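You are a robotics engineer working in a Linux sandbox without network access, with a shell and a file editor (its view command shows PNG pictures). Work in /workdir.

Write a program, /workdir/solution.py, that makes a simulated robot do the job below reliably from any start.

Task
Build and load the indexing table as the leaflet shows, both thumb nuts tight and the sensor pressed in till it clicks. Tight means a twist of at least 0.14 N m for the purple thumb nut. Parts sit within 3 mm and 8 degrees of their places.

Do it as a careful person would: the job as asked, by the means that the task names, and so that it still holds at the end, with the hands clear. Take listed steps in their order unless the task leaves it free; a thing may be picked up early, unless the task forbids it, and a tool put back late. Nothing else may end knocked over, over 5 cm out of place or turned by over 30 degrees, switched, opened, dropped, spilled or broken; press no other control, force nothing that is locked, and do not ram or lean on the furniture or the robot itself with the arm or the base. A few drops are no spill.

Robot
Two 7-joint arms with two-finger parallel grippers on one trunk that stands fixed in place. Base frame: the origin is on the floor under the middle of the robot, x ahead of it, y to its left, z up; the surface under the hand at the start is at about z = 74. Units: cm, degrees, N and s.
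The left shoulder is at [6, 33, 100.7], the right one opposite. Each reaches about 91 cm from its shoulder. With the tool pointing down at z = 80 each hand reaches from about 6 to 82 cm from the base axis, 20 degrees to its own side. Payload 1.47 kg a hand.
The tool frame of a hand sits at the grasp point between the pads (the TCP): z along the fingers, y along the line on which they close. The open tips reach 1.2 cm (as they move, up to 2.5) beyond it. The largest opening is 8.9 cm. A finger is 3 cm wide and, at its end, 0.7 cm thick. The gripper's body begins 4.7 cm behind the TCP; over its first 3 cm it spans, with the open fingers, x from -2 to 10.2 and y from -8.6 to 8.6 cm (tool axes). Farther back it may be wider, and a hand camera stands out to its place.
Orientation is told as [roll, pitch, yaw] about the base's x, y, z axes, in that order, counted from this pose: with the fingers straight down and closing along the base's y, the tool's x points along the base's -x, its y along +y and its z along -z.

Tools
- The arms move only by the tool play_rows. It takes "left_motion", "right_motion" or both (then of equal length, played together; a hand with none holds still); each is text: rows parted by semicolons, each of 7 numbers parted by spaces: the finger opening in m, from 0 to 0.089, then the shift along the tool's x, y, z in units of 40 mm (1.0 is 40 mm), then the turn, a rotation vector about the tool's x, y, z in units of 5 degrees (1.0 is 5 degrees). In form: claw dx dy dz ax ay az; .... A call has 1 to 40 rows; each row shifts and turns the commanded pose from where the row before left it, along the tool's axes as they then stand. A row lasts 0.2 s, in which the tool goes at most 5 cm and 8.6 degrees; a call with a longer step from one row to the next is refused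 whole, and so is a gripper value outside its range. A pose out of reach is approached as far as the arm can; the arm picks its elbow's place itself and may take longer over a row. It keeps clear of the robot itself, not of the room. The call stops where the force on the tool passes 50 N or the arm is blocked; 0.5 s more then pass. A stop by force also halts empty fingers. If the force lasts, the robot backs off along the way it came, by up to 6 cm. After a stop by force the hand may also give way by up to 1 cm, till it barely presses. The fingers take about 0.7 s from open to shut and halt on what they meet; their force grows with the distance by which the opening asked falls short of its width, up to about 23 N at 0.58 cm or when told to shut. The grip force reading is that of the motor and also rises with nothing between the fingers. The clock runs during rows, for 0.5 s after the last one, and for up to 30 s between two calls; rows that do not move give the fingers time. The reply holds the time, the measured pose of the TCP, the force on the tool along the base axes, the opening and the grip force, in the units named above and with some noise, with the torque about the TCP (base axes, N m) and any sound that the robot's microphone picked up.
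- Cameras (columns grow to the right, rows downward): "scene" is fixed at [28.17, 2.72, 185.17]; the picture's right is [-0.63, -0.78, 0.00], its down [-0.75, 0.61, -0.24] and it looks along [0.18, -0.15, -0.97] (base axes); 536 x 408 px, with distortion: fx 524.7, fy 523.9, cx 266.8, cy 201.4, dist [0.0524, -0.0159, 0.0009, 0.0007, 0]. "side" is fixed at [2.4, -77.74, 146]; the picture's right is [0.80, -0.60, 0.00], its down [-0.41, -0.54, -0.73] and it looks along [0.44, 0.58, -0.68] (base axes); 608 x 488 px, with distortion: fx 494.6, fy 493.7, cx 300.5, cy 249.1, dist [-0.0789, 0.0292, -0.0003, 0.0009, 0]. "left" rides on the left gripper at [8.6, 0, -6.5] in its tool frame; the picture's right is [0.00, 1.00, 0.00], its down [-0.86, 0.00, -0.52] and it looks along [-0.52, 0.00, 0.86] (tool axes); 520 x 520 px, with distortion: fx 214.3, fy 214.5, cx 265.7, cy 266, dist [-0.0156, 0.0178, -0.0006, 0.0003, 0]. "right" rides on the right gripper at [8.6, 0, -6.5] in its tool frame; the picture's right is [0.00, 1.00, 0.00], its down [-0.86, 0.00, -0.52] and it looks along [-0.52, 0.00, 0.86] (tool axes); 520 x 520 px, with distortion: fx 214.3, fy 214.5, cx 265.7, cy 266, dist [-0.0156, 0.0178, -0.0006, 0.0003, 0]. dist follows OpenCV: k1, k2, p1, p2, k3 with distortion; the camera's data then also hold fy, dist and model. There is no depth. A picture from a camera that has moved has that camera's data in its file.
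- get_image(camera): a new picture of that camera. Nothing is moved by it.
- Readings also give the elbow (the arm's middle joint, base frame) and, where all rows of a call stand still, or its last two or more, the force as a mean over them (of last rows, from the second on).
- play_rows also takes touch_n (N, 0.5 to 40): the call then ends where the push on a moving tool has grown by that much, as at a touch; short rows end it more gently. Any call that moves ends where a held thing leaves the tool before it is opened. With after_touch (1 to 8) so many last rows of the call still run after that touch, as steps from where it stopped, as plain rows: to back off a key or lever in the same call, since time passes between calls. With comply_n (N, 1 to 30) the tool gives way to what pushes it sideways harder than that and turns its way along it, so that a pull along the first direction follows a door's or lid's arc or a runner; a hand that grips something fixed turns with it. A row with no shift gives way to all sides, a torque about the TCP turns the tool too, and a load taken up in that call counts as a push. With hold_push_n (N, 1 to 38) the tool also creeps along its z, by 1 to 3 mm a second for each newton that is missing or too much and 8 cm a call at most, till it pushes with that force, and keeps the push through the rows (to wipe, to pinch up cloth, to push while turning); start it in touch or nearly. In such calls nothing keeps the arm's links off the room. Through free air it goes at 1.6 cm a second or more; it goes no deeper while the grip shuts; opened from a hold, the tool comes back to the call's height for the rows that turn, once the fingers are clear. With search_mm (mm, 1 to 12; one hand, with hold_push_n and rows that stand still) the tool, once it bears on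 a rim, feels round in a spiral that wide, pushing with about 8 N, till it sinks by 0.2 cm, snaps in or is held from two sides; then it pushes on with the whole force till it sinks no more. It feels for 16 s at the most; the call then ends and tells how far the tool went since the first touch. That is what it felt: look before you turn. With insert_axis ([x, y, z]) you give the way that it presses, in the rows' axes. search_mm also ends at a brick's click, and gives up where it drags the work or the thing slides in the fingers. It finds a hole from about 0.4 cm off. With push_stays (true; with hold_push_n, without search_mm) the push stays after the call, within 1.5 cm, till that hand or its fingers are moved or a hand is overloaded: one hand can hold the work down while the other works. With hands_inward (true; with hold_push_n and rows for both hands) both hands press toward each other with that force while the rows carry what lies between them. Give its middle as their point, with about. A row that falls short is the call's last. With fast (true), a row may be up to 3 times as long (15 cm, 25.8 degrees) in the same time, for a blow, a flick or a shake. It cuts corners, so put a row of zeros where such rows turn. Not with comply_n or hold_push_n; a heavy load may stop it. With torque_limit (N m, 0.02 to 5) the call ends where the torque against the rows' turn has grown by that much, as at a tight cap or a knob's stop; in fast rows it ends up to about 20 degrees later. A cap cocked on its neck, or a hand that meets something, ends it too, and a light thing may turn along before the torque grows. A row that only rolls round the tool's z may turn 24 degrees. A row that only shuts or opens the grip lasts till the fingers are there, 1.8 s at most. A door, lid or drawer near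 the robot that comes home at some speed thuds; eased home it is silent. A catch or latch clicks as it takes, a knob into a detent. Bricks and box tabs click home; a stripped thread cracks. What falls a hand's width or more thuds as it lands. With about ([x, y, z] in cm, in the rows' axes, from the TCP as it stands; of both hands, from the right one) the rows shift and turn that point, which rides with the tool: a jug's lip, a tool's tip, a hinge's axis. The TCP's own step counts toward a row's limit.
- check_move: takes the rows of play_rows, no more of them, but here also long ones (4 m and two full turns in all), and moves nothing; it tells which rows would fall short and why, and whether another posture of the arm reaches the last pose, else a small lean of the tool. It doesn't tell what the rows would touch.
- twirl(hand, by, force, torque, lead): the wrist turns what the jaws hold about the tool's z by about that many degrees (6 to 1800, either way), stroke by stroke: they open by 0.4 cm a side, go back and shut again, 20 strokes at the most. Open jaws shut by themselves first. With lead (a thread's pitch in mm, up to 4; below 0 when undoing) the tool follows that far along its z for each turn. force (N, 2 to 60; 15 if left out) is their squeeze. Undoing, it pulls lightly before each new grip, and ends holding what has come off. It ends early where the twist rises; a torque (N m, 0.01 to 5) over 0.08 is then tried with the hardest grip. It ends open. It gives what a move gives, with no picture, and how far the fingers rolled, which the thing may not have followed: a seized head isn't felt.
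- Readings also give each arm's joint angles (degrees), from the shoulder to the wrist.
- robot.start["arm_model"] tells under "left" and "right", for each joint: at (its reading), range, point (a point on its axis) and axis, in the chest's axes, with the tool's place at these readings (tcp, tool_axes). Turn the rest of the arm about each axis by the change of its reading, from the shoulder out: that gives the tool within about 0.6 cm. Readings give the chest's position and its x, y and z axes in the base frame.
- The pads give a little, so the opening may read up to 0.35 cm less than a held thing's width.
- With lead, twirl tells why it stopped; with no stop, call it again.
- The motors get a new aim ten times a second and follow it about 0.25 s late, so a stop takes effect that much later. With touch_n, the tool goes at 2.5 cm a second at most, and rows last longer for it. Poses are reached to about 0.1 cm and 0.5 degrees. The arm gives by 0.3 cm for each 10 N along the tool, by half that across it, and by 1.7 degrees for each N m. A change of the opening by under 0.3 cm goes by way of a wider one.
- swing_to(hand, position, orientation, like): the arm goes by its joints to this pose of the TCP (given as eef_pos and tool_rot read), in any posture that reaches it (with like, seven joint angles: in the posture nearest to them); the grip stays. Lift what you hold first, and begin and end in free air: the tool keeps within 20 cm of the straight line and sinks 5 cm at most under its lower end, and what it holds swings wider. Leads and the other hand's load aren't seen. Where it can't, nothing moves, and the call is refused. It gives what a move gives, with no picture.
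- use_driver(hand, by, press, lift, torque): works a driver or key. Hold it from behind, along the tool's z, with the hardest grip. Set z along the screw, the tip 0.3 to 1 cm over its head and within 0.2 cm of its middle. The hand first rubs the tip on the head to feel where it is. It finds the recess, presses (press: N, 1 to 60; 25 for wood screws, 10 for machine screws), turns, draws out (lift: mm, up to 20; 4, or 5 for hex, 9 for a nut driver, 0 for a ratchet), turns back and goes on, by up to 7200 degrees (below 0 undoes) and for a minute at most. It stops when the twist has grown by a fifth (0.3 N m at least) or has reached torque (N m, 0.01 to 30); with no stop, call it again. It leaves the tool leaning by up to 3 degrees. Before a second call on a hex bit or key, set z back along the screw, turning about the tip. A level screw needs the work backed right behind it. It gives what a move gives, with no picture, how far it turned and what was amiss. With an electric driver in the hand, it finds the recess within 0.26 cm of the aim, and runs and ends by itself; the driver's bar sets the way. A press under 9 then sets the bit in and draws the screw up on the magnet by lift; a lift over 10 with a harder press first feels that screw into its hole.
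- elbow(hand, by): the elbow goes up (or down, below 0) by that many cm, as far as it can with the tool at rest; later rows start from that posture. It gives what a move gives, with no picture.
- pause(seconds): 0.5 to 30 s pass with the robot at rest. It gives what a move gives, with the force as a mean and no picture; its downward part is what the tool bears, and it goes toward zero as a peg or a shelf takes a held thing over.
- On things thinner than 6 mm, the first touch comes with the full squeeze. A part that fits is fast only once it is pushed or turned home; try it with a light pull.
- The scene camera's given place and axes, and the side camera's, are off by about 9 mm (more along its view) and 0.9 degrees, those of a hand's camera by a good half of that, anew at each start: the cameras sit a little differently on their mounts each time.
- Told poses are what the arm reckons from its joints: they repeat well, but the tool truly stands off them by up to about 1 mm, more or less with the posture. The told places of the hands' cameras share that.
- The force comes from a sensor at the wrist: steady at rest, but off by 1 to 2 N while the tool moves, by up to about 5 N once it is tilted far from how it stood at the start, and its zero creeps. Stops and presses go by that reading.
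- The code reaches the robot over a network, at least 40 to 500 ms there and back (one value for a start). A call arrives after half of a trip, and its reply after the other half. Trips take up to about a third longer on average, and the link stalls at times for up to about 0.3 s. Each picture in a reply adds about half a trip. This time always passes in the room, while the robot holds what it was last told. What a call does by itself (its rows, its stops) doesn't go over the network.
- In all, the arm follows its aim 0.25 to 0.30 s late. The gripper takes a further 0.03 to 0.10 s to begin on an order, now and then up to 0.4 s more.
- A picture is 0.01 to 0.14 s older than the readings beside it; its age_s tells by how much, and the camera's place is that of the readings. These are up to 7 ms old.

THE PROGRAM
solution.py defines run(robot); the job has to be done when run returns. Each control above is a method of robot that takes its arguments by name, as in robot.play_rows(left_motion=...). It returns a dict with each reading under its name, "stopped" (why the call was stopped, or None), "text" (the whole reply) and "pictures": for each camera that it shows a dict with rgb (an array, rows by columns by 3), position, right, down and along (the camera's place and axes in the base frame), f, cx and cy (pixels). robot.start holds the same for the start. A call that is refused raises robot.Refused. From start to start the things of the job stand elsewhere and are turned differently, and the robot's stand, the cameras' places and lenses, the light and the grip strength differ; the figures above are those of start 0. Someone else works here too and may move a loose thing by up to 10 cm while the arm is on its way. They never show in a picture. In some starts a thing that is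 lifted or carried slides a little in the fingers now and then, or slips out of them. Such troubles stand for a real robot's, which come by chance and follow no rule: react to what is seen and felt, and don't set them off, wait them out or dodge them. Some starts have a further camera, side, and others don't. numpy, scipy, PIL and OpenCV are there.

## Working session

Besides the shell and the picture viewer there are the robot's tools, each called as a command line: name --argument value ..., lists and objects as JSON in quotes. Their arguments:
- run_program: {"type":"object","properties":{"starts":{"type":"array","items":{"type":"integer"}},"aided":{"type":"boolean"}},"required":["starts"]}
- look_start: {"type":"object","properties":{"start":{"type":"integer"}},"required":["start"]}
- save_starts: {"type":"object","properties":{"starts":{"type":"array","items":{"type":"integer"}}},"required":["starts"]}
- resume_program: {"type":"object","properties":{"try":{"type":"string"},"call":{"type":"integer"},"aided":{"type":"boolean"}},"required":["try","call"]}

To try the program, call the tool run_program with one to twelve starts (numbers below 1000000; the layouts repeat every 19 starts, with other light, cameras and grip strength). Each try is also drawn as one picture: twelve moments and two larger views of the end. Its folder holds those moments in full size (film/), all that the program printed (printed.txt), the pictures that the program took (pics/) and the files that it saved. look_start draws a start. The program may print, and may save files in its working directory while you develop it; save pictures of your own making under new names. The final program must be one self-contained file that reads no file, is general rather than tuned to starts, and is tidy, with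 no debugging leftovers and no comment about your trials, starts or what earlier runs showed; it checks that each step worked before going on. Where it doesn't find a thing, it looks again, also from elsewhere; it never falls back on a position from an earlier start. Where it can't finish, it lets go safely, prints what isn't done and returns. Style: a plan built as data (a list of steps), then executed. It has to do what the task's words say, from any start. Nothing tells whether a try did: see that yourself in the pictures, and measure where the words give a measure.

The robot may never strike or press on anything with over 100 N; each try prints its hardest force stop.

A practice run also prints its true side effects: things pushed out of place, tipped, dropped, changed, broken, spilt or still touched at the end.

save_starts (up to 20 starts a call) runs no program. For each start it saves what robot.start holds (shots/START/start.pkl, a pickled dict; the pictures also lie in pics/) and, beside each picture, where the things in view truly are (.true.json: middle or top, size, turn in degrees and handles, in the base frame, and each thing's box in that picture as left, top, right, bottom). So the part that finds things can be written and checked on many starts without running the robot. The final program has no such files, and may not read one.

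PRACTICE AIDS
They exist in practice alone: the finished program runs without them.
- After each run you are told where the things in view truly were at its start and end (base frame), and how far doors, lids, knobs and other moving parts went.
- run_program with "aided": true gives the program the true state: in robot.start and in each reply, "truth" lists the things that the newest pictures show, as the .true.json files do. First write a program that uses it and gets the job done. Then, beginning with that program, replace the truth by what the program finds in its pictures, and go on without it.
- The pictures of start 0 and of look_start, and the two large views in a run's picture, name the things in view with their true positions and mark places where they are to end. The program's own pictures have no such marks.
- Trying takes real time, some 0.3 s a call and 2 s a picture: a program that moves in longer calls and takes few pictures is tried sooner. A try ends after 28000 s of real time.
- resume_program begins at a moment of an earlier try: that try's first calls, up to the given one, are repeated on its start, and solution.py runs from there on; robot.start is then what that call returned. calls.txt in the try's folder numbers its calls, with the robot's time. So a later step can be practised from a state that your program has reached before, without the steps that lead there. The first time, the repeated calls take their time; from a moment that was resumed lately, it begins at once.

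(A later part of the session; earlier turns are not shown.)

```bash
cd /workdir; cat src/c_vision.py src/d_scene.py
```

```text
# ---------------------------------------------------------------- pictures

CAMERA_MOUNT = frame((8.63, 0, -6.47), np.array([[0, -0.856, -0.517], [1, 0, 0], [0, -0.517, 0.856]]))
MAT_RGB = np.array([62.0, 92.0, 88.0])
COLOURS = {   # ranges of hue, saturation and brightness, in a picture that is balanced on the mat
    "red": ((-25, 12), (0.33, 1), (25, 999)),
    "orange": ((13, 31), (0.5, 1), (35, 999)),
    "yellow": ((34, 66), (0.55, 1), (25, 999)),
    "green": ((105, 152), (0.3, 1), (25, 999)),
    "teal": ((158, 190), (0.17, 0.6), (30, 999)),
    "blue": ((198, 236), (0.22, 1), (20, 999)),
    "purple": ((242, 305), (0.2, 1), (20, 999)),
    "grey": ((0, 360), (0, 0.16), (70, 999)),
    "black": ((0, 360), (0, 0.21), (0, 115)),
}


class Camera:
    """What is learnt about a hand's camera: how it sits on its mount, and its colour cast."""

    def __init__(self):
        self.correction = np.eye(4)
        self.gain = np.ones(3)

    def balance(self, views):
        pixels = np.concatenate([view.smooth[::3, ::3].reshape(-1, 3) for view in views])
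        red, green, blue = pixels.T
        teal = (green > 1.2 * red) & (blue > 1.1 * red) & (blue < 1.25 * green) & (green > 30)
        if teal.any():
            self.gain = MAT_RGB / np.median(pixels[teal], 0)


class View:
    """One picture of a hand's camera."""

    def __init__(self, picture, camera, opening):
        self.camera, self.opening = camera, opening
        axes = np.array([picture["right"], picture["down"], picture["along"]], float).T
        self.told = frame(picture["position"], Rotation.from_matrix(axes).as_matrix())
        self.tool = self.told @ inverse(CAMERA_MOUNT)
        self.focal = np.array([picture["f"], picture.get("fy", picture["f"])])
        self.centre = np.array([picture["cx"], picture["cy"]])
        self.lens = np.array(picture.get("dist", np.zeros(5)), float)
        self.smooth = cv2.GaussianBlur(np.asarray(picture["rgb"], np.float32), (0, 0), 0.7)
        self.masks = {}

    @property
    def pose(self):
        return self.told @ self.camera.correction

    @property
    def eye(self):
        return self.pose[:3, 3]

    def project(self, points):
        local = apply(inverse(self.pose), points)
        depth = np.maximum(local[..., 2], 0.01)
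        x, y = np.clip(local[..., 0] / depth, -9, 9), np.clip(local[..., 1] / depth, -9, 9)
        k1, k2, p1, p2, k3 = self.lens
        r = np.minimum(x * x + y * y, 3.2)
        radial = 1 + r * (k1 + r * (k2 + r * k3))
        return np.stack([x * radial + 2 * p1 * x * y + p2 * (r + 2 * x * x),
                         y * radial + 2 * p2 * x * y + p1 * (r + 2 * y * y)], -1) * self.focal + self.centre

    @cached_property
    def clear(self):
        """The part of the picture that the gripper leaves free."""
        clear = np.pad(np.ones(np.subtract(self.smooth.shape[:2], 8), np.uint8), 4)
        for box in finger_boxes(self.opening + 0.2) + HAND_BOXES[:1]:
            pixels = self.project(apply(self.tool, Box(box, 0.12).corners))
            cv2.fillConvexPoly(clear, cv2.convexHull(np.round(pixels).astype(np.int32)), 0)
        return clear > 0

    def shows(self, pixels):
        cells = np.clip(np.round(pixels).astype(int), 0, np.array(self.clear.shape[::-1]) - 1)
        return self.clear[cells[..., 1], cells[..., 0]]

    def mask(self, colours):
        """Where the picture has one of these colours, from 0 to 1."""
        if colours not in self.masks:
            hue, saturation, value = cv2.split(cv2.cvtColor(self.smooth * np.float32(self.camera.gain), cv2.COLOR_RGB2HSV))
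            found = [((hue - h0) % 360 <= h1 - h0) & (s0 <= saturation) & (saturation <= s1) & (v0 <= value) & (value <= v1)
                     for (h0, h1), (s0, s1), (v0, v1) in map(COLOURS.get, colours.split())]
            self.masks[colours] = cv2.GaussianBlur(np.any(found, 0).astype(np.float32), (0, 0), 0.9)
        return self.masks[colours]

    def pixel_gradients(self, points, normals):
        """How many pixels each point moves along its normal for a cm along each base axis."""
        moved = self.project(points[:, None] + 0.01 * np.eye(3)) - self.project(points)[:, None]
        return np.einsum("nij,nj->ni", moved, normals) / 0.01


def sample(picture, pixels):
    flat = np.asarray(pixels, np.float32).reshape(len(pixels), -1, 2)
    values = cv2.remap(picture, flat[..., 0], flat[..., 1], cv2.INTER_LINEAR, borderMode=cv2.BORDER_REPLICATE)
    return values.reshape(pixels.shape[:-1] + picture.shape[2:])


def colour_share(views, points, colours):
    """For each point, the share of the views that show it in one of these colours."""
    pixels = [view.project(points) for view in views]
    shown = [view.shows(each) for view, each in zip(views, pixels)]
    hits = sum(sample(view.mask(colours), each) * seen for view, each, seen in zip(views, pixels, shown))
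    return hits / np.maximum(sum(shown), 1)


class Chart:
    """Several views laid on level planes: a thing shows sharply on the plane of its own height."""

    def __init__(self, views, bounds, cell=0.3):
        self.views, self.cell = views, cell
        self.grid = np.stack(np.meshgrid(np.arange(*bounds[:2], cell), np.arange(*bounds[2:], cell), [0.0]), -1)[:, :, 0]
        self.sights, self.shares = {}, {}

    def sight(self, view, z):
        if (view, z) not in self.sights:
            pixels = view.project(self.grid + z * UP)
            steep = np.linalg.norm(self.grid[..., :2] - view.eye[:2], axis=2) < 1.5 * (view.eye[2] - BENCH)
            self.sights[view, z] = pixels.astype(np.float32), view.shows(pixels) & steep
        return self.sights[view, z]

    def share(self, colours, z):
        if (colours, z) not in self.shares:
            sights = [self.sight(view, z) for view in self.views]
            hits = sum(sample(view.mask(colours), pixels) * seen for view, (pixels, seen) in zip(self.views, sights))
            self.shares[colours, z] = np.float32(hits / np.maximum(sum(seen for _, seen in sights), 2.3))
        return self.shares[colours, z]

    def contrast(self, colours, z, prism, pose):
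        """At each place, how much more of the colour lies inside the prism's outline than around it."""
        half = math.ceil((np.linalg.norm(apply(pose, prism.corners)[:, :2], axis=1).max() + 1.5) / self.cell)
        fine = self.cell / 3
        inside = prism.drawn((6 * half + 3,) * 2, -(3 * half + 1) * fine, fine, pose)
        around = (cv2.distanceTransform(1 - inside, cv2.DIST_L2, 3) * fine < 1.3) & (inside == 0)
        kernel = (inside / inside.sum() - around / around.sum()).reshape(2 * half + 1, 3, -1, 3).sum((1, 3))
        return cv2.filter2D(self.share(colours, z), -1, np.float32(kernel), borderType=cv2.BORDER_CONSTANT)

    def peaks(self, scores, poses, least):
        """The best places in a stack of score pictures, each with the pose that belongs to its picture."""
        best = np.max(scores, 0)
        while best.max() > least:
            cell = np.unravel_index(best.argmax(), best.shape)
            yield shift(*self.grid[cell]) @ poses[int(np.argmax([score[cell] for score in scores]))]
            best[np.linalg.norm(self.grid - self.grid[cell], axis=2) < 7 * self.cell] = 0


# ---------------------------------------------------------------- fitting shapes to pictures

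Edges = namedtuple("Edges", "points gradients offsets weights")
NO_EDGES = Edges(np.zeros((0, 3)), np.zeros((0, 3)), np.zeros(0), np.zeros(0))
FIXED = 0.002
FREE, ON_LEVEL = (0.5, 0.5, 0.5, 3, 3, 3), (1, 1, FIXED, FIXED, FIXED, 5)


def joined(edges):
    return Edges(*map(np.concatenate, zip(NO_EDGES, *edges)))


def steps_across(picture, pixels, normals, reach):
    """How a picture changes from pixel to pixel along each normal, and at what offsets."""
    offsets = np.arange(-math.ceil(reach) - 1.5, math.ceil(reach) + 2)
    line = pixels[:, None] + offsets[:, None] * normals[:, None]
    profile = sum(sample(picture, line + side * normals[:, None, ::-1] * (1, -1)) for side in (-1, 0, 1)) / 3
    return np.diff(profile, axis=1), offsets[1:] - 0.5


def strongest_steps(strength, offsets, reach):
    """Along each row of edge strengths, the offset and strength of the best peak, the nearer the better."""
    middle, before, after = strength[:, 1:-1], strength[:, :-2], strength[:, 2:]
    merit = ((middle >= before) & (middle > after)) * np.sqrt(np.maximum(middle, 0))
    best = (merit * np.exp(-(offsets[1:-1] / reach) ** 2)).argmax(1)
    rows = np.arange(len(best))
    a, b, c = before[rows, best], middle[rows, best], after[rows, best]
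    fraction = np.clip((a - c) / np.minimum(2 * (a - 2 * b + c), -1e-6), -0.5, 0.5)
    return offsets[best + 1] + fraction * (offsets[1] - offsets[0]), b * (merit[rows, best] > 0)


def by_edges(pieces, others=()):
    """A matcher that pairs the visible edges of (prisms, place) pieces with the colour steps in a picture."""
    def match(view, pose, reach):
        bodies = [(prisms, pose @ place) for prisms, place in pieces]
        found = [(place, *prism.edge_samples(apply(inverse(place), view.eye))) for prisms, place in bodies for prism in prisms]
        points = np.concatenate([apply(place, each) for place, each, _ in found])
        tangents = np.concatenate([each @ place[:3, :3].T for place, _, each in found])
        seen = view.shows(view.project(points)) & ~hidden(points, view.eye, [*bodies, *others])
        if not seen.any():
            return NO_EDGES
        points, tangents = points[seen], tangents[seen]
        pixels = view.project(points)
        normals = unit(view.project(points + 0.01 * tangents) - pixels)[:, ::-1] * (1, -1)
        steps, offsets = steps_across(view.smooth, pixels, normals, reach)
        offset, strength = strongest_steps(np.linalg.norm(steps, axis=2), offsets, reach)
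        return Edges(points, view.pixel_gradients(points, normals), offset, np.clip((strength - 2) / 10, 0, 1))
    return match


def by_outline(corners, colours):
    """A matcher that pairs the outline of a convex shape with the border of its colour in a picture."""
    def match(view, pose, reach):
        points = apply(pose, corners)
        pixels = view.project(points)
        hull = cv2.convexHull(np.float32(pixels), returnPoints=False)[:, 0]
        points, sides = points[hull], pixels[np.roll(hull, -1)] - pixels[hull]
        lengths = np.r_[0, np.linalg.norm(sides, axis=1).cumsum()]
        share, side = np.modf(np.interp((np.arange(48) + 0.5) / 48 * lengths[-1], lengths, range(len(lengths))))
        side = side.astype(int) % len(hull)
        points = points[side] + share[:, None] * (np.roll(points, -1, 0) - points)[side]
        pixels, normals = view.project(points), unit(sides)[side, ::-1] * (1, -1)
        steps, offsets = steps_across(view.mask(colours), pixels, normals, reach)
        offset, strength = strongest_steps(-steps, offsets, reach)
        edges = Edges(points, view.pixel_gradients(points, normals), offset, np.clip(4 * strength, 0, 1))
        return Edges(*(each[view.shows(pixels)] for each in edges))
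    return match


def motion_rows(edges, point):
    """How the edges move for a shift (cm) and a turn (degrees) about the point."""
    return np.c_[edges.gradients, np.radians(np.cross(edges.points - point, edges.gradients))]


def solve_robustly(rows, edges, reach, spread, pull):
    """Least squares that discounts outliers; the less an unknown's spread, the more it is drawn to `pull`.

    Also gives the share of the edges that the pictures bear out.
    """
    step, stiffness = np.zeros(rows.shape[1]), 1 / np.square(spread)
    for width in max(reach / 3, 0.8) * np.array([4, 2, 1, 1]):
        weight = edges.weights / (1 + ((edges.offsets - rows @ step) / width) ** 2) ** 2
        step = np.linalg.solve(rows.T * weight @ rows + np.diag(stiffness), rows.T * weight @ edges.offsets + stiffness * pull)
    return step, float(np.mean(edges.weights * np.exp(-((edges.offsets - rows @ step) / (0.6 * reach)) ** 2)))


def nudged(pose, step):
    return shift(*step[:3]) @ turned_about(pose, pose[:3, 3], step[3:])


def fit(views, matchers, guess, spread, reaches):
    """Move a pose till it matches the views, looking less far (in pixels) each round.

    `spread` tells how far off the guess may be, in shifts and turns along the base's axes.
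    Gives the pose and its support, from 0 to 1.
    """
    pose, moved, support = guess, np.zeros(6), 0.0
    for reach in reaches:
        edges = joined(match(view, pose, reach) for view in views for match in matchers)
        if len(edges.points) < 10:
            return guess, 0.0
        step, support = solve_robustly(motion_rows(edges, pose[:3, 3]), edges, reach, spread, -moved)
        pose, moved = nudged(pose, step), moved + step
    return pose, support


def best_fit(fits):
    return max(fits, key=lambda each: each[1])


def calibrate(views, matchers, poses, reaches):
    """Find how the cameras sit on their mounts, together with the poses of things that stand level."""
    cameras = list(dict.fromkeys(view.camera for view in views))
    spread = np.r_[np.tile(ON_LEVEL, len(poses)), np.tile([0.1, 0.1, 0.1, 0.3, 0.3, 0.3], len(cameras))]
    for reach in reaches:
        found, rows = [], []
        for view in views:
            for index, (match, pose) in enumerate(zip(matchers, poses)):
                if np.linalg.norm(pose[:3, 3] - view.eye) < 42:
                    edges = match(view, pose, reach)
                    row = np.zeros((len(edges.points), len(poses) + len(cameras), 2, 3))
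                    row[:, index] = motion_rows(edges, pose[:3, 3]).reshape(-1, 2, 3) * [(1, 1, 0), (0, 0, 1)]
                    row[:, len(poses) + cameras.index(view.camera)] = \
                        -motion_rows(edges, view.eye).reshape(-1, 2, 3) @ view.pose[:3, :3]
                    found.append(edges)
                    rows.append(row.reshape(len(row), len(spread)))
        step, support = solve_robustly(np.concatenate(rows), joined(found), reach, spread, 0)
        steps = step.reshape(-1, 6)
        poses = [nudged(pose, step) for pose, step in zip(poses, steps)]
        for camera, step in zip(cameras, steps[len(poses):]):
            camera.correction = camera.correction @ shift(*step[:3]) @ turn(*step[3:])
    return poses, support


# ---------------------------------------------------------------- what lies where

LEVELS = [75.0 + 1.2 * index for index in range(9)]   # the heights at which things are searched for
WORKSPACE = (14, 100, -80, 64)
LEAST_MERIT, SURE_MERIT = 0.42, 0.62


class Thing:
    """Its place is counted from its `base`, the thing that it is mounted on, or else in the base frame."""

    def __init__(self, name, kind, colour):
        self.name, self.kind, self.colour = name, kind, colour
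        self.base = self.place = None
        self.lost, self.fast = True, False

    @property
    def pose(self):
        return self.place if self.base is None else self.base.pose @ self.place

    @property
    def middle(self):
        return apply(self.pose, self.kind.middle * UP)

    @property
    def body(self):
        return self.kind.prisms, self.pose

    def colour_seen(self, views):
        face = self.kind.prisms[0]
        return colour_share(views, apply(self.pose, at_height(0.65 * face.outline, face.z1)), self.colour).mean()

    def outlines(self):
        kind = self.kind
        if kind is SENSOR:
            return [by_outline(kind.prisms[0].corners, self.colour), by_outline(kind.corners, "green grey black")]
        return [by_outline(kind.corners if kind.tilts else kind.prisms[0].corners, self.colour)] * kind.convex


def attitudes(kind):
    """The ways in which a small thing may lie, as turns."""
    rolls, step = ((0, 90), 10) if kind is SENSOR else ((0,), 45)
    upright = [turn(z=yaw) for yaw in range(0, min(kind.period, 180), 30)]
    return upright + [turn(z=way) @ turn(y=tilt) @ turn(z=roll)
                      for tilt in kind.tilts for way in range(0, 360 if tilt < 180 else 1, step) for roll in rolls]


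def levelled(pose, kind):
    """The pose stood upright on the nearest surface."""
    x, y, z = apply(pose, kind.middle * UP)
    ground = min((BENCH, MAT_TOP, PLATE_TOP), key=lambda level: abs(level + kind.middle - z))
    return shift(x, y, ground) @ turn(z=yaw_of(pose))


def marks_seen(views, pose):
    """How clearly the sensor's lens and lamp show where this pose has them."""
    return sum(colour_share([view], apply(pose, [point]), colours)[0]
               for point, colours in SENSOR_MARKS for view in views
               if not hidden(apply(pose, [point]), view.eye, [(SENSOR.prisms, pose)])[0])


class Scene:
    def __init__(self, parts):
        self.mat, self.leaflet = Thing("mat", MAT, "teal"), Thing("leaflet", LEAFLET, "grey")
        self.plate = Thing("spindle plate", PLATE, "grey")
        self.things = {thing.name: thing for thing in [self.plate, *parts]}

    def known(self, without=None):
        return [thing for thing in self.things.values() if not thing.lost and thing is not without]

    def assembly(self, without=None):
        return [thing for thing in self.things.values() if (thing is self.plate or thing.base) and thing is not without]

    def loose(self):
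        return [thing for thing in self.known() if thing not in self.assembly()]

    def obstacles(self, without=None):
        return [thing.body for thing in [self.mat, self.leaflet, *self.known(without)] if not thing.lost]

    def edges_of(self, thing, others=()):
        group = self.assembly() if thing is self.plate and thing.place is not None else []
        pieces = [(each.kind.prisms, inverse(thing.pose) @ each.pose) for each in group]
        return by_edges(pieces or [(thing.kind.prisms, np.eye(4))], others)

    def find_mat(self, views):
        chart, poses = Chart(views, WORKSPACE, 0.8), [shift(z=BENCH) @ turn(z=yaw) for yaw in range(-45, 46, 2)]
        scores = [chart.contrast("teal", MAT_TOP, MAT.prisms[0], pose) for pose in poses]
        for guess in islice(chart.peaks(scores, poses, 0.3), 1):
            self.mat.place, _ = fit(views, [self.edges_of(self.mat)], guess, ON_LEVEL, (8, 5, 3, 2))
            self.mat.lost = False

    def find_leaflet(self, views):
        """Its sides, which lean back, show sharply on the planes of their own heights."""
        chart, poses = Chart(views, WORKSPACE, 0.8), [turn(z=yaw) for yaw in range(-45, 46, 3)]
        strip = Prism(rectangle(0, 6, -21, 21), 0, 1)
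        scores = [chart.contrast("grey", BENCH, strip, pose) for pose in poses]
        fits = [fit(views, [self.edges_of(self.leaflet)], shift(z=BENCH) @ guess @ turn(y=-LEAFLET_SLOPE),
                    ON_LEVEL, (14, 10, 7, 5, 3)) for guess in islice(chart.peaks(scores, poses, 0.15), 8)]
        if fits and best_fit(fits)[1] > 0.25:
            self.leaflet.place, self.leaflet.lost = best_fit(fits)[0], False

    def taken(self, point, thing):
        """Whether a point lies in the leaflet, with its printed parts, or in another thing that looks alike."""
        if not self.leaflet.lost:
            _, across, before = apply(inverse(self.leaflet.pose), point)
            if abs(across) < 21.5 and before < 0.5:
                return True
        return any(np.linalg.norm((other.middle - point)[:2]) < min(other.kind.radius + 0.7, 5) for other in self.known(thing)
                   if other.colour == thing.colour and not (other in self.assembly() and not thing.kind.tilts))

    def guesses(self, thing, chart):
        kind = thing.kind
        levels = LEVELS if kind.tilts else LEVELS[1:2] if kind is PLATE else LEVELS[:3]
        yaws = [0] if kind.period == ROUND else range(0, kind.period, 60 if kind.tilts else 6)
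        poses = [shift(z=z - kind.middle) @ turn(z=yaw) for z in levels for yaw in yaws]
        scores = [chart.contrast(thing.colour, z, kind.prisms[0], turn(z=yaw)) for z in levels for yaw in yaws]
        for pose in chart.peaks(scores, poses, 0.2):
            if not self.taken(apply(pose, kind.middle * UP), thing):
                yield pose

    def measure(self, thing, views, guess):
        """The pose of a thing near a guess, in whatever way it lies, and the merit of that fit from 0 to 1."""
        kind, middle = thing.kind, apply(guess, thing.kind.middle * UP)
        near = [other.body for other in self.known(thing) if kind is not PLATE
                and np.linalg.norm(other.middle - middle) < other.kind.radius + kind.radius + 3]
        views = [view for view in views if view.shows(view.project(middle))]
        views = sorted(views, key=lambda view: np.linalg.norm(view.eye - middle))[:4]
        if len(views) < 2:
            return guess, 0.0
        outlines, edges = thing.outlines(), [self.edges_of(thing, near)]

        def refined(pose, spread):
            pose, support = fit(views, edges, pose, spread, (3, 2, 2) if kind.tilts else (9, 6, 4, 3, 2, 2))
            outline = fit(views, outlines, pose, [FIXED] * 6, (3,))[1] if kind.tilts else support
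            return pose, (support + outline) / 2 - max(BENCH - 0.3 - apply(pose, kind.corners)[:, 2].min(), 0)

        starts = [guess] + [guess @ turn(z=180)] * (kind is PLATE)
        if kind.tilts:
            starts += [shift(*middle) @ attitude @ shift(z=-kind.middle) for attitude in attitudes(kind)]
        if kind is SENSOR:
            stem = np.outer(np.arange(0.5, 6.5), UP)
            starts[7:] = sorted((pose for pose in starts[7:] if BENCH < pose[2, 3] < PLATE_TOP + 2),
                                key=lambda pose: -colour_share(views, apply(pose, stem), "grey black").sum())[:30]
        rough = sorted((fit(views, outlines, pose, FREE, (12, 7, 4, 3)) for pose in starts), key=lambda each: -each[1])
        pose, merit = best_fit(refined(pose, FREE) for pose, _ in rough[:6])
        upright = levelled(pose, kind)
        if abs(upright[2, 3] + kind.middle - apply(pose, kind.middle * UP)[2]) < 0.6:
            level = refined(fit(views, outlines, upright, ON_LEVEL, (5, 3))[0], ON_LEVEL)
            pose, merit = level if level[1] > merit - 0.06 else (pose, merit)
        return self.right_way_round(kind, views, pose), merit

    def right_way_round(self, kind, views, pose):
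        if kind is SENSOR:
            return max((pose, pose @ turn(z=180)), key=lambda each: marks_seen(views, each))
        if kind.period != ROUND:
            return pose
        axis, middle = pose[:3, 2], apply(pose, kind.middle * UP)
        if kind.reversible:
            place = apply(inverse(self.mat.pose), middle)
            off_the_mat = self.mat.pose[:3, :3] @ unit(place - np.clip(place, MAT.prisms[0].low + 1, MAT.prisms[0].high - 1))
            axis = axis if axis @ (UP + 0.3 * off_the_mat) > 0 else -axis
        upright = shift(*middle) @ turn(z=bearing(axis))
        return upright @ turn(y=math.degrees(math.acos(np.clip(axis[2], -1, 1)))) @ shift(z=-kind.middle)

    def find(self, thing, chart):
        """Search a chart for a thing, first where it was last. Tells whether it was found."""
        fits = [(None, LEAST_MERIT)]
        for guess in chain([] if thing.lost else [thing.pose], islice(self.guesses(thing, chart), 3)):
            pose, merit = self.measure(thing, chart.views, guess)
            if not self.taken(apply(pose, thing.kind.middle * UP), thing):
                fits.append((pose, merit))
            if best_fit(fits)[1] > SURE_MERIT:
                break
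        pose, merit = best_fit(fits)
        thing.lost = pose is None
        thing.merit = [round(each[1], 2) for each in fits[1:]] #DEBUG
        if not thing.lost:
            thing.base, thing.place = None, pose
        return not thing.lost

    def review(self, chart):
        """Notice the loose things that are no longer where they were, and search the chart for all that are lost."""
        for thing in self.loose():
            views = [view for view in chart.views if self.in_sight(thing, view)]
            thing.lost = len(views) > 1 and thing.colour_seen(views) < 0.15
        for thing in sorted(self.things.values(), key=lambda each: -each.kind.radius):
            if thing.lost and thing is not self.plate:
                self.find(thing, chart)

    def in_sight(self, thing, view):
        return (np.linalg.norm(view.eye - thing.middle) < 40 and view.shows(view.project(thing.middle))
                and not hidden(thing.middle[None], view.eye, [other.body for other in self.known(thing)])[0])

    def calibrate_on_plate(self, views):
        """The plate's outline leaves open which way round it lies; its label, socket and spindles tell."""
        (pose,), _ = calibrate(views, self.plate.outlines(), [self.plate.pose], (25, 16, 10, 6))
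        edges = [self.edges_of(self.plate)]
        pose, _ = best_fit(fit(views, edges, guess, ON_LEVEL, (6, 4)) for guess in (pose, pose @ turn(z=180)))
        (self.plate.place,), support = calibrate(views, edges, [pose], (6, 4, 3, 2, 2))
        self.plate.lost = support < LEAST_MERIT
        self.plate.merit = support #DEBUG

    def calibrate_on_parts(self, views):
        level = [thing for thing in self.known() if tilt_of(thing.pose) < 0.1]
        poses, _ = calibrate(views, [self.edges_of(thing) for thing in level], [thing.pose for thing in level], (3, 2, 2, 2))
        for thing, pose in zip(level, poses):
            thing.place = pose
```

```bash
cd /workdir; cat src/e_arm.py src/f_planning.py
```

```text
# ---------------------------------------------------------------- the arms

WIDE_OPEN = 8.89
ROW_SHIFT, ROW_TURN, ROWS_PER_CALL = 4.5, 8.3, 40


class Trouble(Exception):
    """A step did not work out as it should."""


class Missing(Trouble):
    """A thing is nowhere on the bench."""


def hand_pose(position, heading, lean=0.0):
    """Fingers down, the camera's side toward `heading`; a positive lean raises the camera."""
    return shift(*position) @ turn(z=heading) @ turn(x=180) @ turn(y=lean)


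class Chain:
    """An arm's kinematics."""

    def __init__(self, start, name):
        model = start["arm_model"][name]
        chest = frame(start["chest position"], np.array(start["chest axes"], float).T)
        self.readings, self.limits = np.array(model["at"]), np.array(model["range"])
        self.points = apply(chest, model["point"])
        self.axes = unit(np.array(model["axis"]) @ chest[:3, :3].T)
        self.tool = chest @ frame(model["tcp"], Rotation.from_matrix(np.array(model["tool_axes"]).T).as_matrix())
        self.shoulder = self.points[0]

    def forward(self, joints):
        """For rows of joint angles: the tool's place and axes, and each joint's point and axis."""
        turned, moved = np.eye(3)[None], np.zeros((len(joints), 3))
        points, axes = [], []
        for point, axis, angles in zip(self.points, self.axes, (joints - self.readings).T):
            points.append(turned @ point + moved)
            turned = turned @ Rotation.from_rotvec(np.outer(angles, axis), degrees=True).as_matrix()
            axes.append(turned @ axis)
            moved = points[-1] - turned @ point
        return turned @ self.tool[:3, 3] + moved, turned @ self.tool[:3, :3], np.stack(points, 1), np.stack(axes, 1)

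    def solve(self, poses):
        """For each tool pose: the joint angles with the elbow up, and by how many degrees they clear their limits."""
        poses = np.reshape(poses, (-1, 4, 4))
        places, wanted = poses[:, :3, 3], poses[:, :3, :3]
        joints = np.tile([0.0, 0, 0, 100, 0, 80, 0], (len(poses), 1))
        wrist = places - 25 * wanted[:, :, 2] - self.shoulder
        joints[:, 0] = self.axes[0, 2] * np.degrees(np.arctan2(wrist[:, 1], wrist[:, 0]))
        _, held, _, axes = self.forward(joints)
        joints[:, 6] = (rotation_vector(wanted @ held.transpose(0, 2, 1)) * axes[:, 6]).sum(1)
        moving = [0, 1, 3, 4, 5, 6]
        for _ in range(18):
            place, held, points, axes = self.forward(joints)
            miss = np.c_[places - place, 20 * np.radians(rotation_vector(wanted @ held.transpose(0, 2, 1)))]
            rates = np.concatenate([np.cross(axes, place[:, None] - points), 20 * axes], 2)[:, moving]
            step = np.linalg.solve(rates @ rates.transpose(0, 2, 1) + np.eye(6), rates @ miss[..., None])[..., 0]
            joints[:, moving] += np.degrees(step / np.maximum(1, 3 * np.abs(step).max(1))[:, None])
        joints[:, 6] = wrap(joints[:, 6])
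        room = np.minimum(joints - self.limits[:, 0], self.limits[:, 1] - joints).min(1)
        room = np.min([room, (joints[:, 3] - 25) / 2, 120 - np.abs(joints[:, 4]), 165 - np.abs(joints[:, 6])], 0)
        return joints, np.where(np.linalg.norm(miss, axis=1) < 0.05, room, -90)


class Arm:
    """Moves one hand, and keeps its commanded pose (`aim`) and its last readings."""

    def __init__(self, robot, name):
        self.robot, self.name = robot, name
        self.chain, self.camera = Chain(robot.start, name), Camera()
        self.side = np.sign(self.chain.shoulder[1])
        self.ready = hand_pose((45, 12 * self.side, 104), -20 * self.side)
        self.parked = hand_pose((25, 60 * self.side, 108), 55 * self.side)
        self.reply, self.heard = robot.start, ""
        self.aim, self.claw = self.pose, min(self.opening, WIDE_OPEN)

    @property
    def pose(self):
        axes = Rotation.from_euler("xyz", self.reply[self.name + "_tool_rot"], degrees=True).as_matrix()
        return frame(self.reply[self.name + "_eef_pos"], axes) @ turn(y=180)

    @property
    def opening(self):
        return self.reply[self.name + "_gripper_width"]

    @property
    def joints(self):
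        return np.array(self.reply[self.name + "_joint angles"])

    @property
    def twist(self):
        """The torque on the tool about its own axis."""
        return self.reply[self.name + "_torque"] @ self.pose[:3, 2]

    def look(self):
        picture = self.robot.get_image(camera=self.name)["pictures"][self.name]
        return View(picture, self.camera, self.opening)

    def call(self, control, **arguments):
        try:
            self.reply = control(**arguments)
        except self.robot.Refused as refusal:
            raise Trouble(f"the robot refused a move: {refusal}") from refusal
        self.heard += str(self.reply.get("heard", ""))

    def near(self, pose, distance, angle):
        miss = inverse(pose) @ self.pose
        return np.linalg.norm(miss[:3, 3]) < distance and np.linalg.norm(rotation_vector(miss)) < angle

    def play(self, poses, **options):
        """Play one row to each pose. Gives the reason why that stopped, if it did."""
        for first in range(0, len(poses), ROWS_PER_CALL):
            path = [self.aim, *poses[first:first + ROWS_PER_CALL]]
            steps = [inverse(before) @ after for before, after in zip(path, path[1:])]
            rows = [[self.claw / 100, *step[:3, 3] / 4, *rotation_vector(step) / 5] for step in steps]
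            motion = ";".join(" ".join(f"{number:.5f}" for number in row) for row in rows)
            self.call(self.robot.play_rows, **{self.name + "_motion": motion}, **options)
            stopped = self.reply["stopped"]
            self.aim = self.pose if stopped or "hold_push_n" in options else path[-1]
            if stopped:
                return stopped
        return None

    def lean_and_heading(self, pose):
        """The heading is counted so that the wrist's stop never lies between two of them."""
        lean = swing_between(-UP, pose[:3, 2])
        outward = bearing(pose[:3, 3] - 25 * pose[:3, 2] - self.chain.shoulder)
        return lean, outward + wrap(bearing((turn(*-lean) @ pose)[:3, 0]) - outward)

    def line(self, start, end, pace=1.0):
        """Row poses along a straight line, easing in and out."""
        (lean0, heading0), (lean1, heading1) = self.lean_and_heading(start), self.lean_and_heading(end)
        if np.linalg.norm(rotation_vector(inverse(start) @ end)) < 10:
            heading1 = heading0 + wrap(heading1 - heading0)
        way = end[:3, 3] - start[:3, 3]
        rows = max(np.linalg.norm(way) / ROW_SHIFT, (abs(heading1 - heading0) + np.linalg.norm(lean1 - lean0)) / ROW_TURN)
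        steps = np.r_[0.5, np.ones(max(math.ceil(rows / pace - 1.1), 0)), 0.5, 0.1] if rows > 0.002 else np.ones(1)
        return [shift(*start[:3, 3] + share * way) @ turn(*lean0 + share * (lean1 - lean0))
                @ hand_pose((0, 0, 0), heading0 + share * (heading1 - heading0))
                for share in np.cumsum(steps) / steps.sum()]

    def path(self, waypoints, pace=1.0):
        return [pose for start, end in zip(waypoints, waypoints[1:]) for pose in self.line(start, end, pace)]

    def move(self, *waypoints, pace=1.0):
        """Go through free air by these poses and come to rest."""
        end = waypoints[-1]
        stopped = self.play(self.path([self.aim, *waypoints, end], pace))
        if not stopped and not self.near(end, 0.25, 0.7):
            self.aim = self.pose
            stopped = self.play(self.path([self.aim, end, end], pace))
        if stopped or not self.near(end, 0.5, 2):
            self.aim = self.pose
            raise Trouble(stopped or f"the {self.name} arm fell short of its aim")

    def feel(self, end, force, stride=0.4):
        """Shift the tool straight to a pose's place, or till it touches something. Tells whether it did."""
        start, way = self.aim, end[:3, 3] - self.aim[:3, 3]
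        stopped = self.play([shift(*step) @ start for step in [*spaced(0 * way, way, stride)[1:], way, way]], touch_n=force)
        if stopped and "left the tool" in stopped:
            raise Trouble(stopped)
        if stopped and "measured" not in stopped:
            self.aim = shift(*unit(way) * (unit(way) @ (self.pose - start)[:3, 3])) @ start
        return bool(stopped)

    def swing(self, pose):
        """Go to a pose in free air by the joints, ending with the elbow up."""
        angles = Rotation.from_matrix((pose @ turn(y=180))[:3, :3]).as_euler("xyz", degrees=True)
        self.call(self.robot.swing_to, hand=self.name, position=pose[:3, 3].tolist(), orientation=angles.tolist(),
                  like=self.chain.solve(pose)[0][0].tolist())
        self.aim = self.pose if self.reply["stopped"] else pose

    def grip(self, opening):
        self.claw = float(np.clip(opening, 0, WIDE_OPEN))
        self.play([self.aim] * 2)

    def twirl(self, by, torque, lead):
        """Screw on what lies between the jaws. Tells whether the twist rose to that torque."""
        self.call(self.robot.twirl, hand=self.name, by=by, force=20, torque=torque, lead=lead)
        self.aim, self.claw = self.pose, self.opening
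        return "rose" in (self.reply["stopped"] or "")


# ---------------------------------------------------------------- planning moves

SAFE_HEIGHT = 86.8   # above everything on the bench but the leaflet
ROBOT_FRONT = 14.0
FITS = np.array([(0.9, 0.6, 0.0), (0.6, 0.3, 0.7), (0.35, 0.15, 2.5)])   # the open fingers' gap, their margin, cost
BODY_SKIN = np.concatenate([Box(box).skin(2.0) for box in HAND_BOXES])
WRIST_SKIN = 6 * unit(Box((-1, 1) * 3).skin(0.7))

Stop = namedtuple("Stop", "tool gap lift")   # where a hand takes or leaves a thing; it may stay higher by `lift`
Move = namedtuple("Move", "cost thing arm width grasp pick place final")
Target = namedtuple("Target", "goals may_lift rise final")


@lru_cache(None)
def finger_skin(opening, gap):
    spacings = [0.4] * 2 + [0.6] * 2 + [1.2] * 6
    return np.concatenate([Box(box).skin(spacing) for box, spacing in zip(finger_boxes(opening, gap), spacings)])


def carried(tools, points):
    """Where points that ride on the tool are, for each tool pose."""
    tools = np.asarray(tools)
    return points @ tools[:, :3, :3].transpose(0, 2, 1) + tools[:, None, :3, 3]


def backed_off(tools, distance):
    """The tool drawn back as nearly straight up as its pads allow."""
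    moved = np.array(tools)
    moved[..., :3, 3] += distance * unit(UP - moved[..., 2:3, 1] * moved[..., :3, 1])
    return moved


def lean_costs(tools):
    ahead = np.degrees(np.arctan2(tools[:, 2, 0], -tools[:, 2, 2]))
    aside = np.degrees(np.arcsin(np.clip(tools[:, 2, 1], -1, 1)))
    return np.where((-46 < ahead) & (ahead < 62) & (np.abs(aside) < 25), (ahead / 35) ** 2 + (aside / 12) ** 2, np.inf)


@lru_cache(None)
def holds(kind):
    """The ways to hold a kind of thing, the surest first: a cost, the width, and the tool's pose for each heading."""
    low, high = kind.band
    axis = np.outer(spaced(low, high, 0.05), UP)
    heights = np.arange(high - 1.3, low + 1, -1.5) if high - low > 4 else [(low + high) / 2]
    pitches = range(-30, 31, 15) if kind.wheel else range(-165, 181, 15)
    found = []
    for height, pitch, aside, depth in product(heights, pitches, (0, -0.5, 0.5, -1, 1), np.arange(-0.55, 1.5, 0.15)):
        tips = hand_pose((0, 0, height), 0, pitch) @ shift(aside, 0, depth)
        x, _, z = apply(inverse(tips), axis).T
        bite = min(0.05 * np.clip(np.minimum((1.6 - np.abs(x)) / 0.6, -z / 1.2), 0, 1).sum(), 2.2)
        on_flange = kind.wheel and apply(tips, [(-1.6, 0, 0), (1.6, 0, 0)])[:, 2].min() < low + 0.25
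        if bite > 0.15 and z.min() > -5 and not on_flange:
            lever = abs((height - (low + high) / 2) * math.sin(math.radians(pitch)))
            cost = 0.6 / bite + 0.6 * abs(aside) + 0.3 * lever + abs(pitch) / 90
            step = 180 if len(kind.widths) > 1 else ROUND
            found += [(cost, width, headings(90 * side, step) @ tips @ shift(z=-tip_reach(width)))
                      for side, width in enumerate(kind.widths)]
    return sorted(found, key=lambda hold: hold[0])


@lru_cache(None)
def headings(first, step):
    return np.array([turn(z=angle) for angle in range(first, first + 360, step)])


class Relief:
    """The height of whatever stands at each place."""

    CELL, CORNER, CELLS = 0.15, np.array([-5.0, -90.0]), np.array([800, 1200])

    def __init__(self, bodies):
        self.heights = np.full(self.CELLS, BENCH, np.float32)
        for prisms, pose in bodies:
            points = apply(pose, np.concatenate([prism.skin for prism in prisms]))
            np.maximum.at(self.heights, self.cells(points), np.float32(points[:, 2]))
        self.widened = {}

    def cells(self, points):
        cells = np.clip((points[..., :2] - self.CORNER) / self.CELL, 0, self.CELLS - 1).astype(int)
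        return cells[..., 0], cells[..., 1]

    def grown(self, margin):
        if margin not in self.widened:
            size = 2 * round(margin / self.CELL) + 1
            self.widened[margin] = cv2.dilate(self.heights, cv2.getStructuringElement(cv2.MORPH_ELLIPSE, (size, size)))
        return self.widened[margin]

    def headroom(self, points, margin):
        """For each row of points: how far they stay above everything within the margin."""
        return (points[..., 2] - self.grown(margin)[self.cells(points)]).min(-1)

    def body_room(self, tools):
        points = carried(tools, BODY_SKIN)
        return np.where(points[..., 0].min(1) > ROBOT_FRONT, self.headroom(points, 1.2) - 0.6, -np.inf)

    def arm_costs(self, arm, tools):
        """How awkward each tool pose is for an arm; infinite where it is out of reach."""
        joints, room = arm.chain.solve(tools)
        wrists = arm.chain.forward(joints)[2][:, 5:6]
        return np.where((room > 3) & (self.headroom(wrists + WRIST_SKIN, 1.2) > 0), np.maximum(28 - room, 0) / 10, np.inf)

    def rate(self, tools, costs, width, may_lift, ceiling):
        """Add to the costs of tool poses how tightly the hand fits there. Also gives each pose's gap and lift."""
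        costs, gaps, lifts = np.where(costs < ceiling, costs, np.inf), np.zeros(len(tools)), np.zeros(len(tools))
        worth = np.isfinite(costs)
        if worth.any():
            chosen = tools[worth]
            body = self.body_room(chosen)
            on_the_way = [chosen] + [backed_off(chosen, 2)] * bool(np.abs(chosen[:, 2, 1]).max() > 0.05)
            needed = -np.array([np.min([0 * body, body] + [self.headroom(carried(each, finger_skin(width, gap)), margin) - 0.2
                                                           for each in on_the_way], 0) for gap, margin, _ in FITS])
            penalties = np.where(needed <= may_lift, FITS[:, 2:] + 1.5 * needed / max(may_lift, 0.1), np.inf)
            best = penalties.argmin(0)
            costs[worth] += penalties.min(0)
            gaps[worth], lifts[worth] = FITS[best, 0], needed[best, np.arange(len(best))]
        return np.where(costs < ceiling, costs, np.inf), gaps, lifts

    def reach(self, arm, tools, costs, rise):
        """Add to the costs of tool poses what it takes to reach them from `rise` higher up."""
        costs, worth = costs.copy(), np.isfinite(costs)
        if worth.any():
            costs[worth] += self.arm_costs(arm, np.r_[tools[worth], backed_off(tools[worth], rise)]).reshape(2, -1).max(0)
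        return costs

    def free_spots(self, arms, radius):
        """A few roomy places on the mat that both arms reach."""
        heights = self.grown(0.3)[::3, ::3]
        places = self.CORNER + 3 * self.CELL * np.moveaxis(np.indices(heights.shape), 0, -1)
        room, footing = (3 * self.CELL * cv2.distanceTransform(np.uint8(free), cv2.DIST_L2, 3)
                         for free in (heights < MAT_TOP + 0.3, np.abs(heights - MAT_TOP) < 0.3))
        stretch = np.max([np.abs(np.linalg.norm(places - arm.chain.shoulder[:2], axis=2) - 48) for arm in arms], 0)
        merit = np.minimum(room - radius, 7) + np.minimum(footing - radius, 4) - np.maximum(stretch - 12, 0) / 2
        merit[footing < radius + 1] = -np.inf
        spots = []
        while len(spots) < 3 and np.isfinite(merit.max()):
            spots.append(places[np.unravel_index(merit.argmax(), merit.shape)])
            merit[np.linalg.norm(places - spots[-1], axis=2) < 8] = -np.inf
        return spots


def seat_target(kind, seat, entry):
    """A thing's seat, in each of the turns that look alike."""
    def goals(grasp):
        lean = 180 - tilt_of(grasp)
        allowed = lean < (3 if kind is NUT else 32) and (kind is not NUT or np.linalg.norm(grasp[:2, 3]) < 0.4)
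        return seat @ headings(0, kind.period), np.full(360 // kind.period, (lean / 20) ** 2 if allowed else np.inf)
    return Target(goals, 2.6 if kind is BUSH else 0.1, entry + 2, True)


def rest_target(kind, spots, tilts):
    """Free spots where a thing is let go in one of these tilts; from a small one it settles upright."""
    def goals(grasp):
        poses, costs = [np.zeros((0, 4, 4))], []
        for (rank, spot), tilt in product(enumerate(spots), tilts):
            attitude = turn(y=tilt) @ turn(z=90 - bearing(grasp[:3, 1])) @ shift(z=-kind.height / 2)
            poses.append(shift(*spot, MAT_TOP - apply(attitude, kind.corners)[:, 2].min()) @ headings(0, 30) @ attitude)
            costs += [0.4 * rank + (wrap(tilt, 90) / 25) ** 2] * 12
        return np.concatenate(poses), np.array(costs)
    return Target(goals, 0.6 if kind.period == ROUND else 0.1, 4, False)


def cheapest_move(thing, target, relief, arms, ways, ceiling, in_hand):
    """The best way, if any costs less than the ceiling, to bring a thing to a target. The first arm is preferred."""
    best = None
    for cost, width, grasps in ways:
        tools = thing.pose @ grasps
        costs, gaps = cost + lean_costs(tools), np.zeros(len(tools))
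        if costs.min() >= ceiling:
            continue
        goals, goal_costs = target.goals(grasps[0])
        least = (goal_costs + lean_costs(goals @ grasps[0])).min(initial=np.inf)
        if not in_hand:
            costs, gaps, _ = relief.rate(tools, costs, width, 0, ceiling - least)
        for rank, arm in enumerate(arms):
            picks = costs if in_hand else relief.reach(arm, tools, costs, 4) + 0.7 * rank
            alike = thing.kind.period == ROUND or not target.final
            for pick in np.argsort(picks)[:1 if alike else None]:
                if picks[pick] + least >= ceiling:
                    break
                goals, goal_costs = target.goals(grasps[pick])
                ends = goals @ grasps[pick]
                totals, end_gaps, lifts = relief.rate(ends, picks[pick] + goal_costs + lean_costs(ends), width,
                                                      target.may_lift, ceiling)
                totals = relief.reach(arm, ends, totals, target.rise)
                end = totals.argmin()
                if totals[end] < ceiling:
                    best = Move(totals[end], thing, arm, width, grasps[pick], Stop(tools[pick], gaps[pick], 0),
                                Stop(ends[end], end_gaps[end], lifts[end]), target.final)
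                    ceiling = 0.93 * best.cost
    return best


def plan_move(thing, seat, relief, arms, hold=None):
    """Bring a thing to its seat, or failing that stand it up on a free spot, or at least lay it down there."""
    kind, best = thing.kind, None
    options = [(0, seat)] if seat else []
    settling = (0, -15, 15, -30, 30) if kind.period == ROUND else (0,)
    options.append((5, rest_target(kind, relief.free_spots(arms, kind.radius), settling)))
    if kind.tilts and tilt_of(thing.pose) > 25:
        options.append((12, rest_target(kind, relief.free_spots(arms, kind.height / 2), (-90, 90))))
    for surcharge, target in options:
        move = cheapest_move(thing, target, relief, arms, [hold] if hold else holds(kind),
                             (best.cost if best else 40) - surcharge, hold is not None)
        best = move._replace(cost=move.cost + surcharge) if move else best
    return best


def route(arm, end, relief, skin):
    """Waypoints over the top of everything to a pose at or above the end. `skin` covers the fingers and their load."""
    def raised(pose, extra):
        pose = shift(z=max(SAFE_HEIGHT + extra - apply(pose, np.r_[skin, BODY_SKIN])[:, 2].min(), 0)) @ pose
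        inward = unit((arm.chain.shoulder - pose[:3, 3]) * (1, 1, 0))
        nearer = np.array([shift(*distance * inward) @ pose for distance in (0, 1.5, 3, 6, 10)])
        return nearer[np.argmax(arm.chain.solve(nearer)[1] > 1)]

    def upright(pose, position, extra):
        return raised(hand_pose((*position[:2], pose[2, 3]), arm.lean_and_heading(pose)[1]), extra)

    for extra in (0, 2, 5, 9, 15):
        first, last = raised(arm.aim, extra), raised(end, extra)
        for vias in ([], [upright(first, first[:3, 3], extra), upright(last, last[:3, 3], extra)],
                     [shift(z=max(first[2, 3], last[2, 3]) + 2 - arm.ready[2, 3]) @ arm.ready],
                     [upright(first, arm.ready[:3, 3], extra), upright(last, arm.ready[:3, 3], extra)]):
            poses = np.array(arm.path([first, *vias, last]))
            joints, room = arm.chain.solve(poses)
            points = carried(poses, skin)
            if (room.min() > min(0, room[0] - 1) and np.abs(np.diff(joints, axis=0)).max(initial=0) < 45
                    and points[..., 2].min() > SAFE_HEIGHT - 0.3
                    and min(relief.headroom(points, 1.2).min(), relief.body_room(poses).min()) > 0.5):
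                return [first, *vias, last]
    raise Trouble(f"the {arm.name} arm has no free way")


def viewpoint(arm, target, relief, bodies, earlier, distance, heading, lean):
    """A tool pose, near this heading and lean, that shows the target from another side than the earlier views."""
    choices = lattice(np.arange(-180, 180, 30), np.unique([lean, 0, 25]), (0.05, 0.35, 0.65), (-0.45, 0, 0.45), (0, 5, 13))
    tools = np.array([hand_pose(target, heading + turned, leaned) @ shift(*-CAMERA_MOUNT[:3, 3])
                      @ shift(*(distance + farther) * np.array([ahead, aside, -1]))
                      for turned, leaned, ahead, aside, farther in choices])
    eyes = (tools @ CAMERA_MOUNT)[:, :3, 3]
    sights = unit(eyes - target)
    costs = np.abs(choices - (0, lean, 0.35, 0, 0)) @ (1 / 100, 1 / 15, 0.5, 0.5, 0.15) + relief.arm_costs(arm, tools)
    for view in earlier:
        costs += np.maximum(42 - np.degrees(np.arccos(np.clip(sights @ unit(view.eye - target), -1, 1))), 0) / 8
    fingers = carried(tools, finger_skin(WIDE_OPEN, 0))
    room = np.min([relief.body_room(tools) - 1, relief.headroom(fingers, 1.2) - 1, fingers[..., 2].min(1) - SAFE_HEIGHT], 0)
    costs = np.where(room > 0, costs + 10 * np.maximum(0.75 - sights[:, 2], 0), np.inf)
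    if not np.isfinite(costs.min()):
        raise Trouble(f"the {arm.name} hand cannot look there")
    return tools[min(np.argsort(costs)[:20], key=lambda index: costs[index] + 4 * hidden(target[None], eyes[index], bodies)[0])]
```

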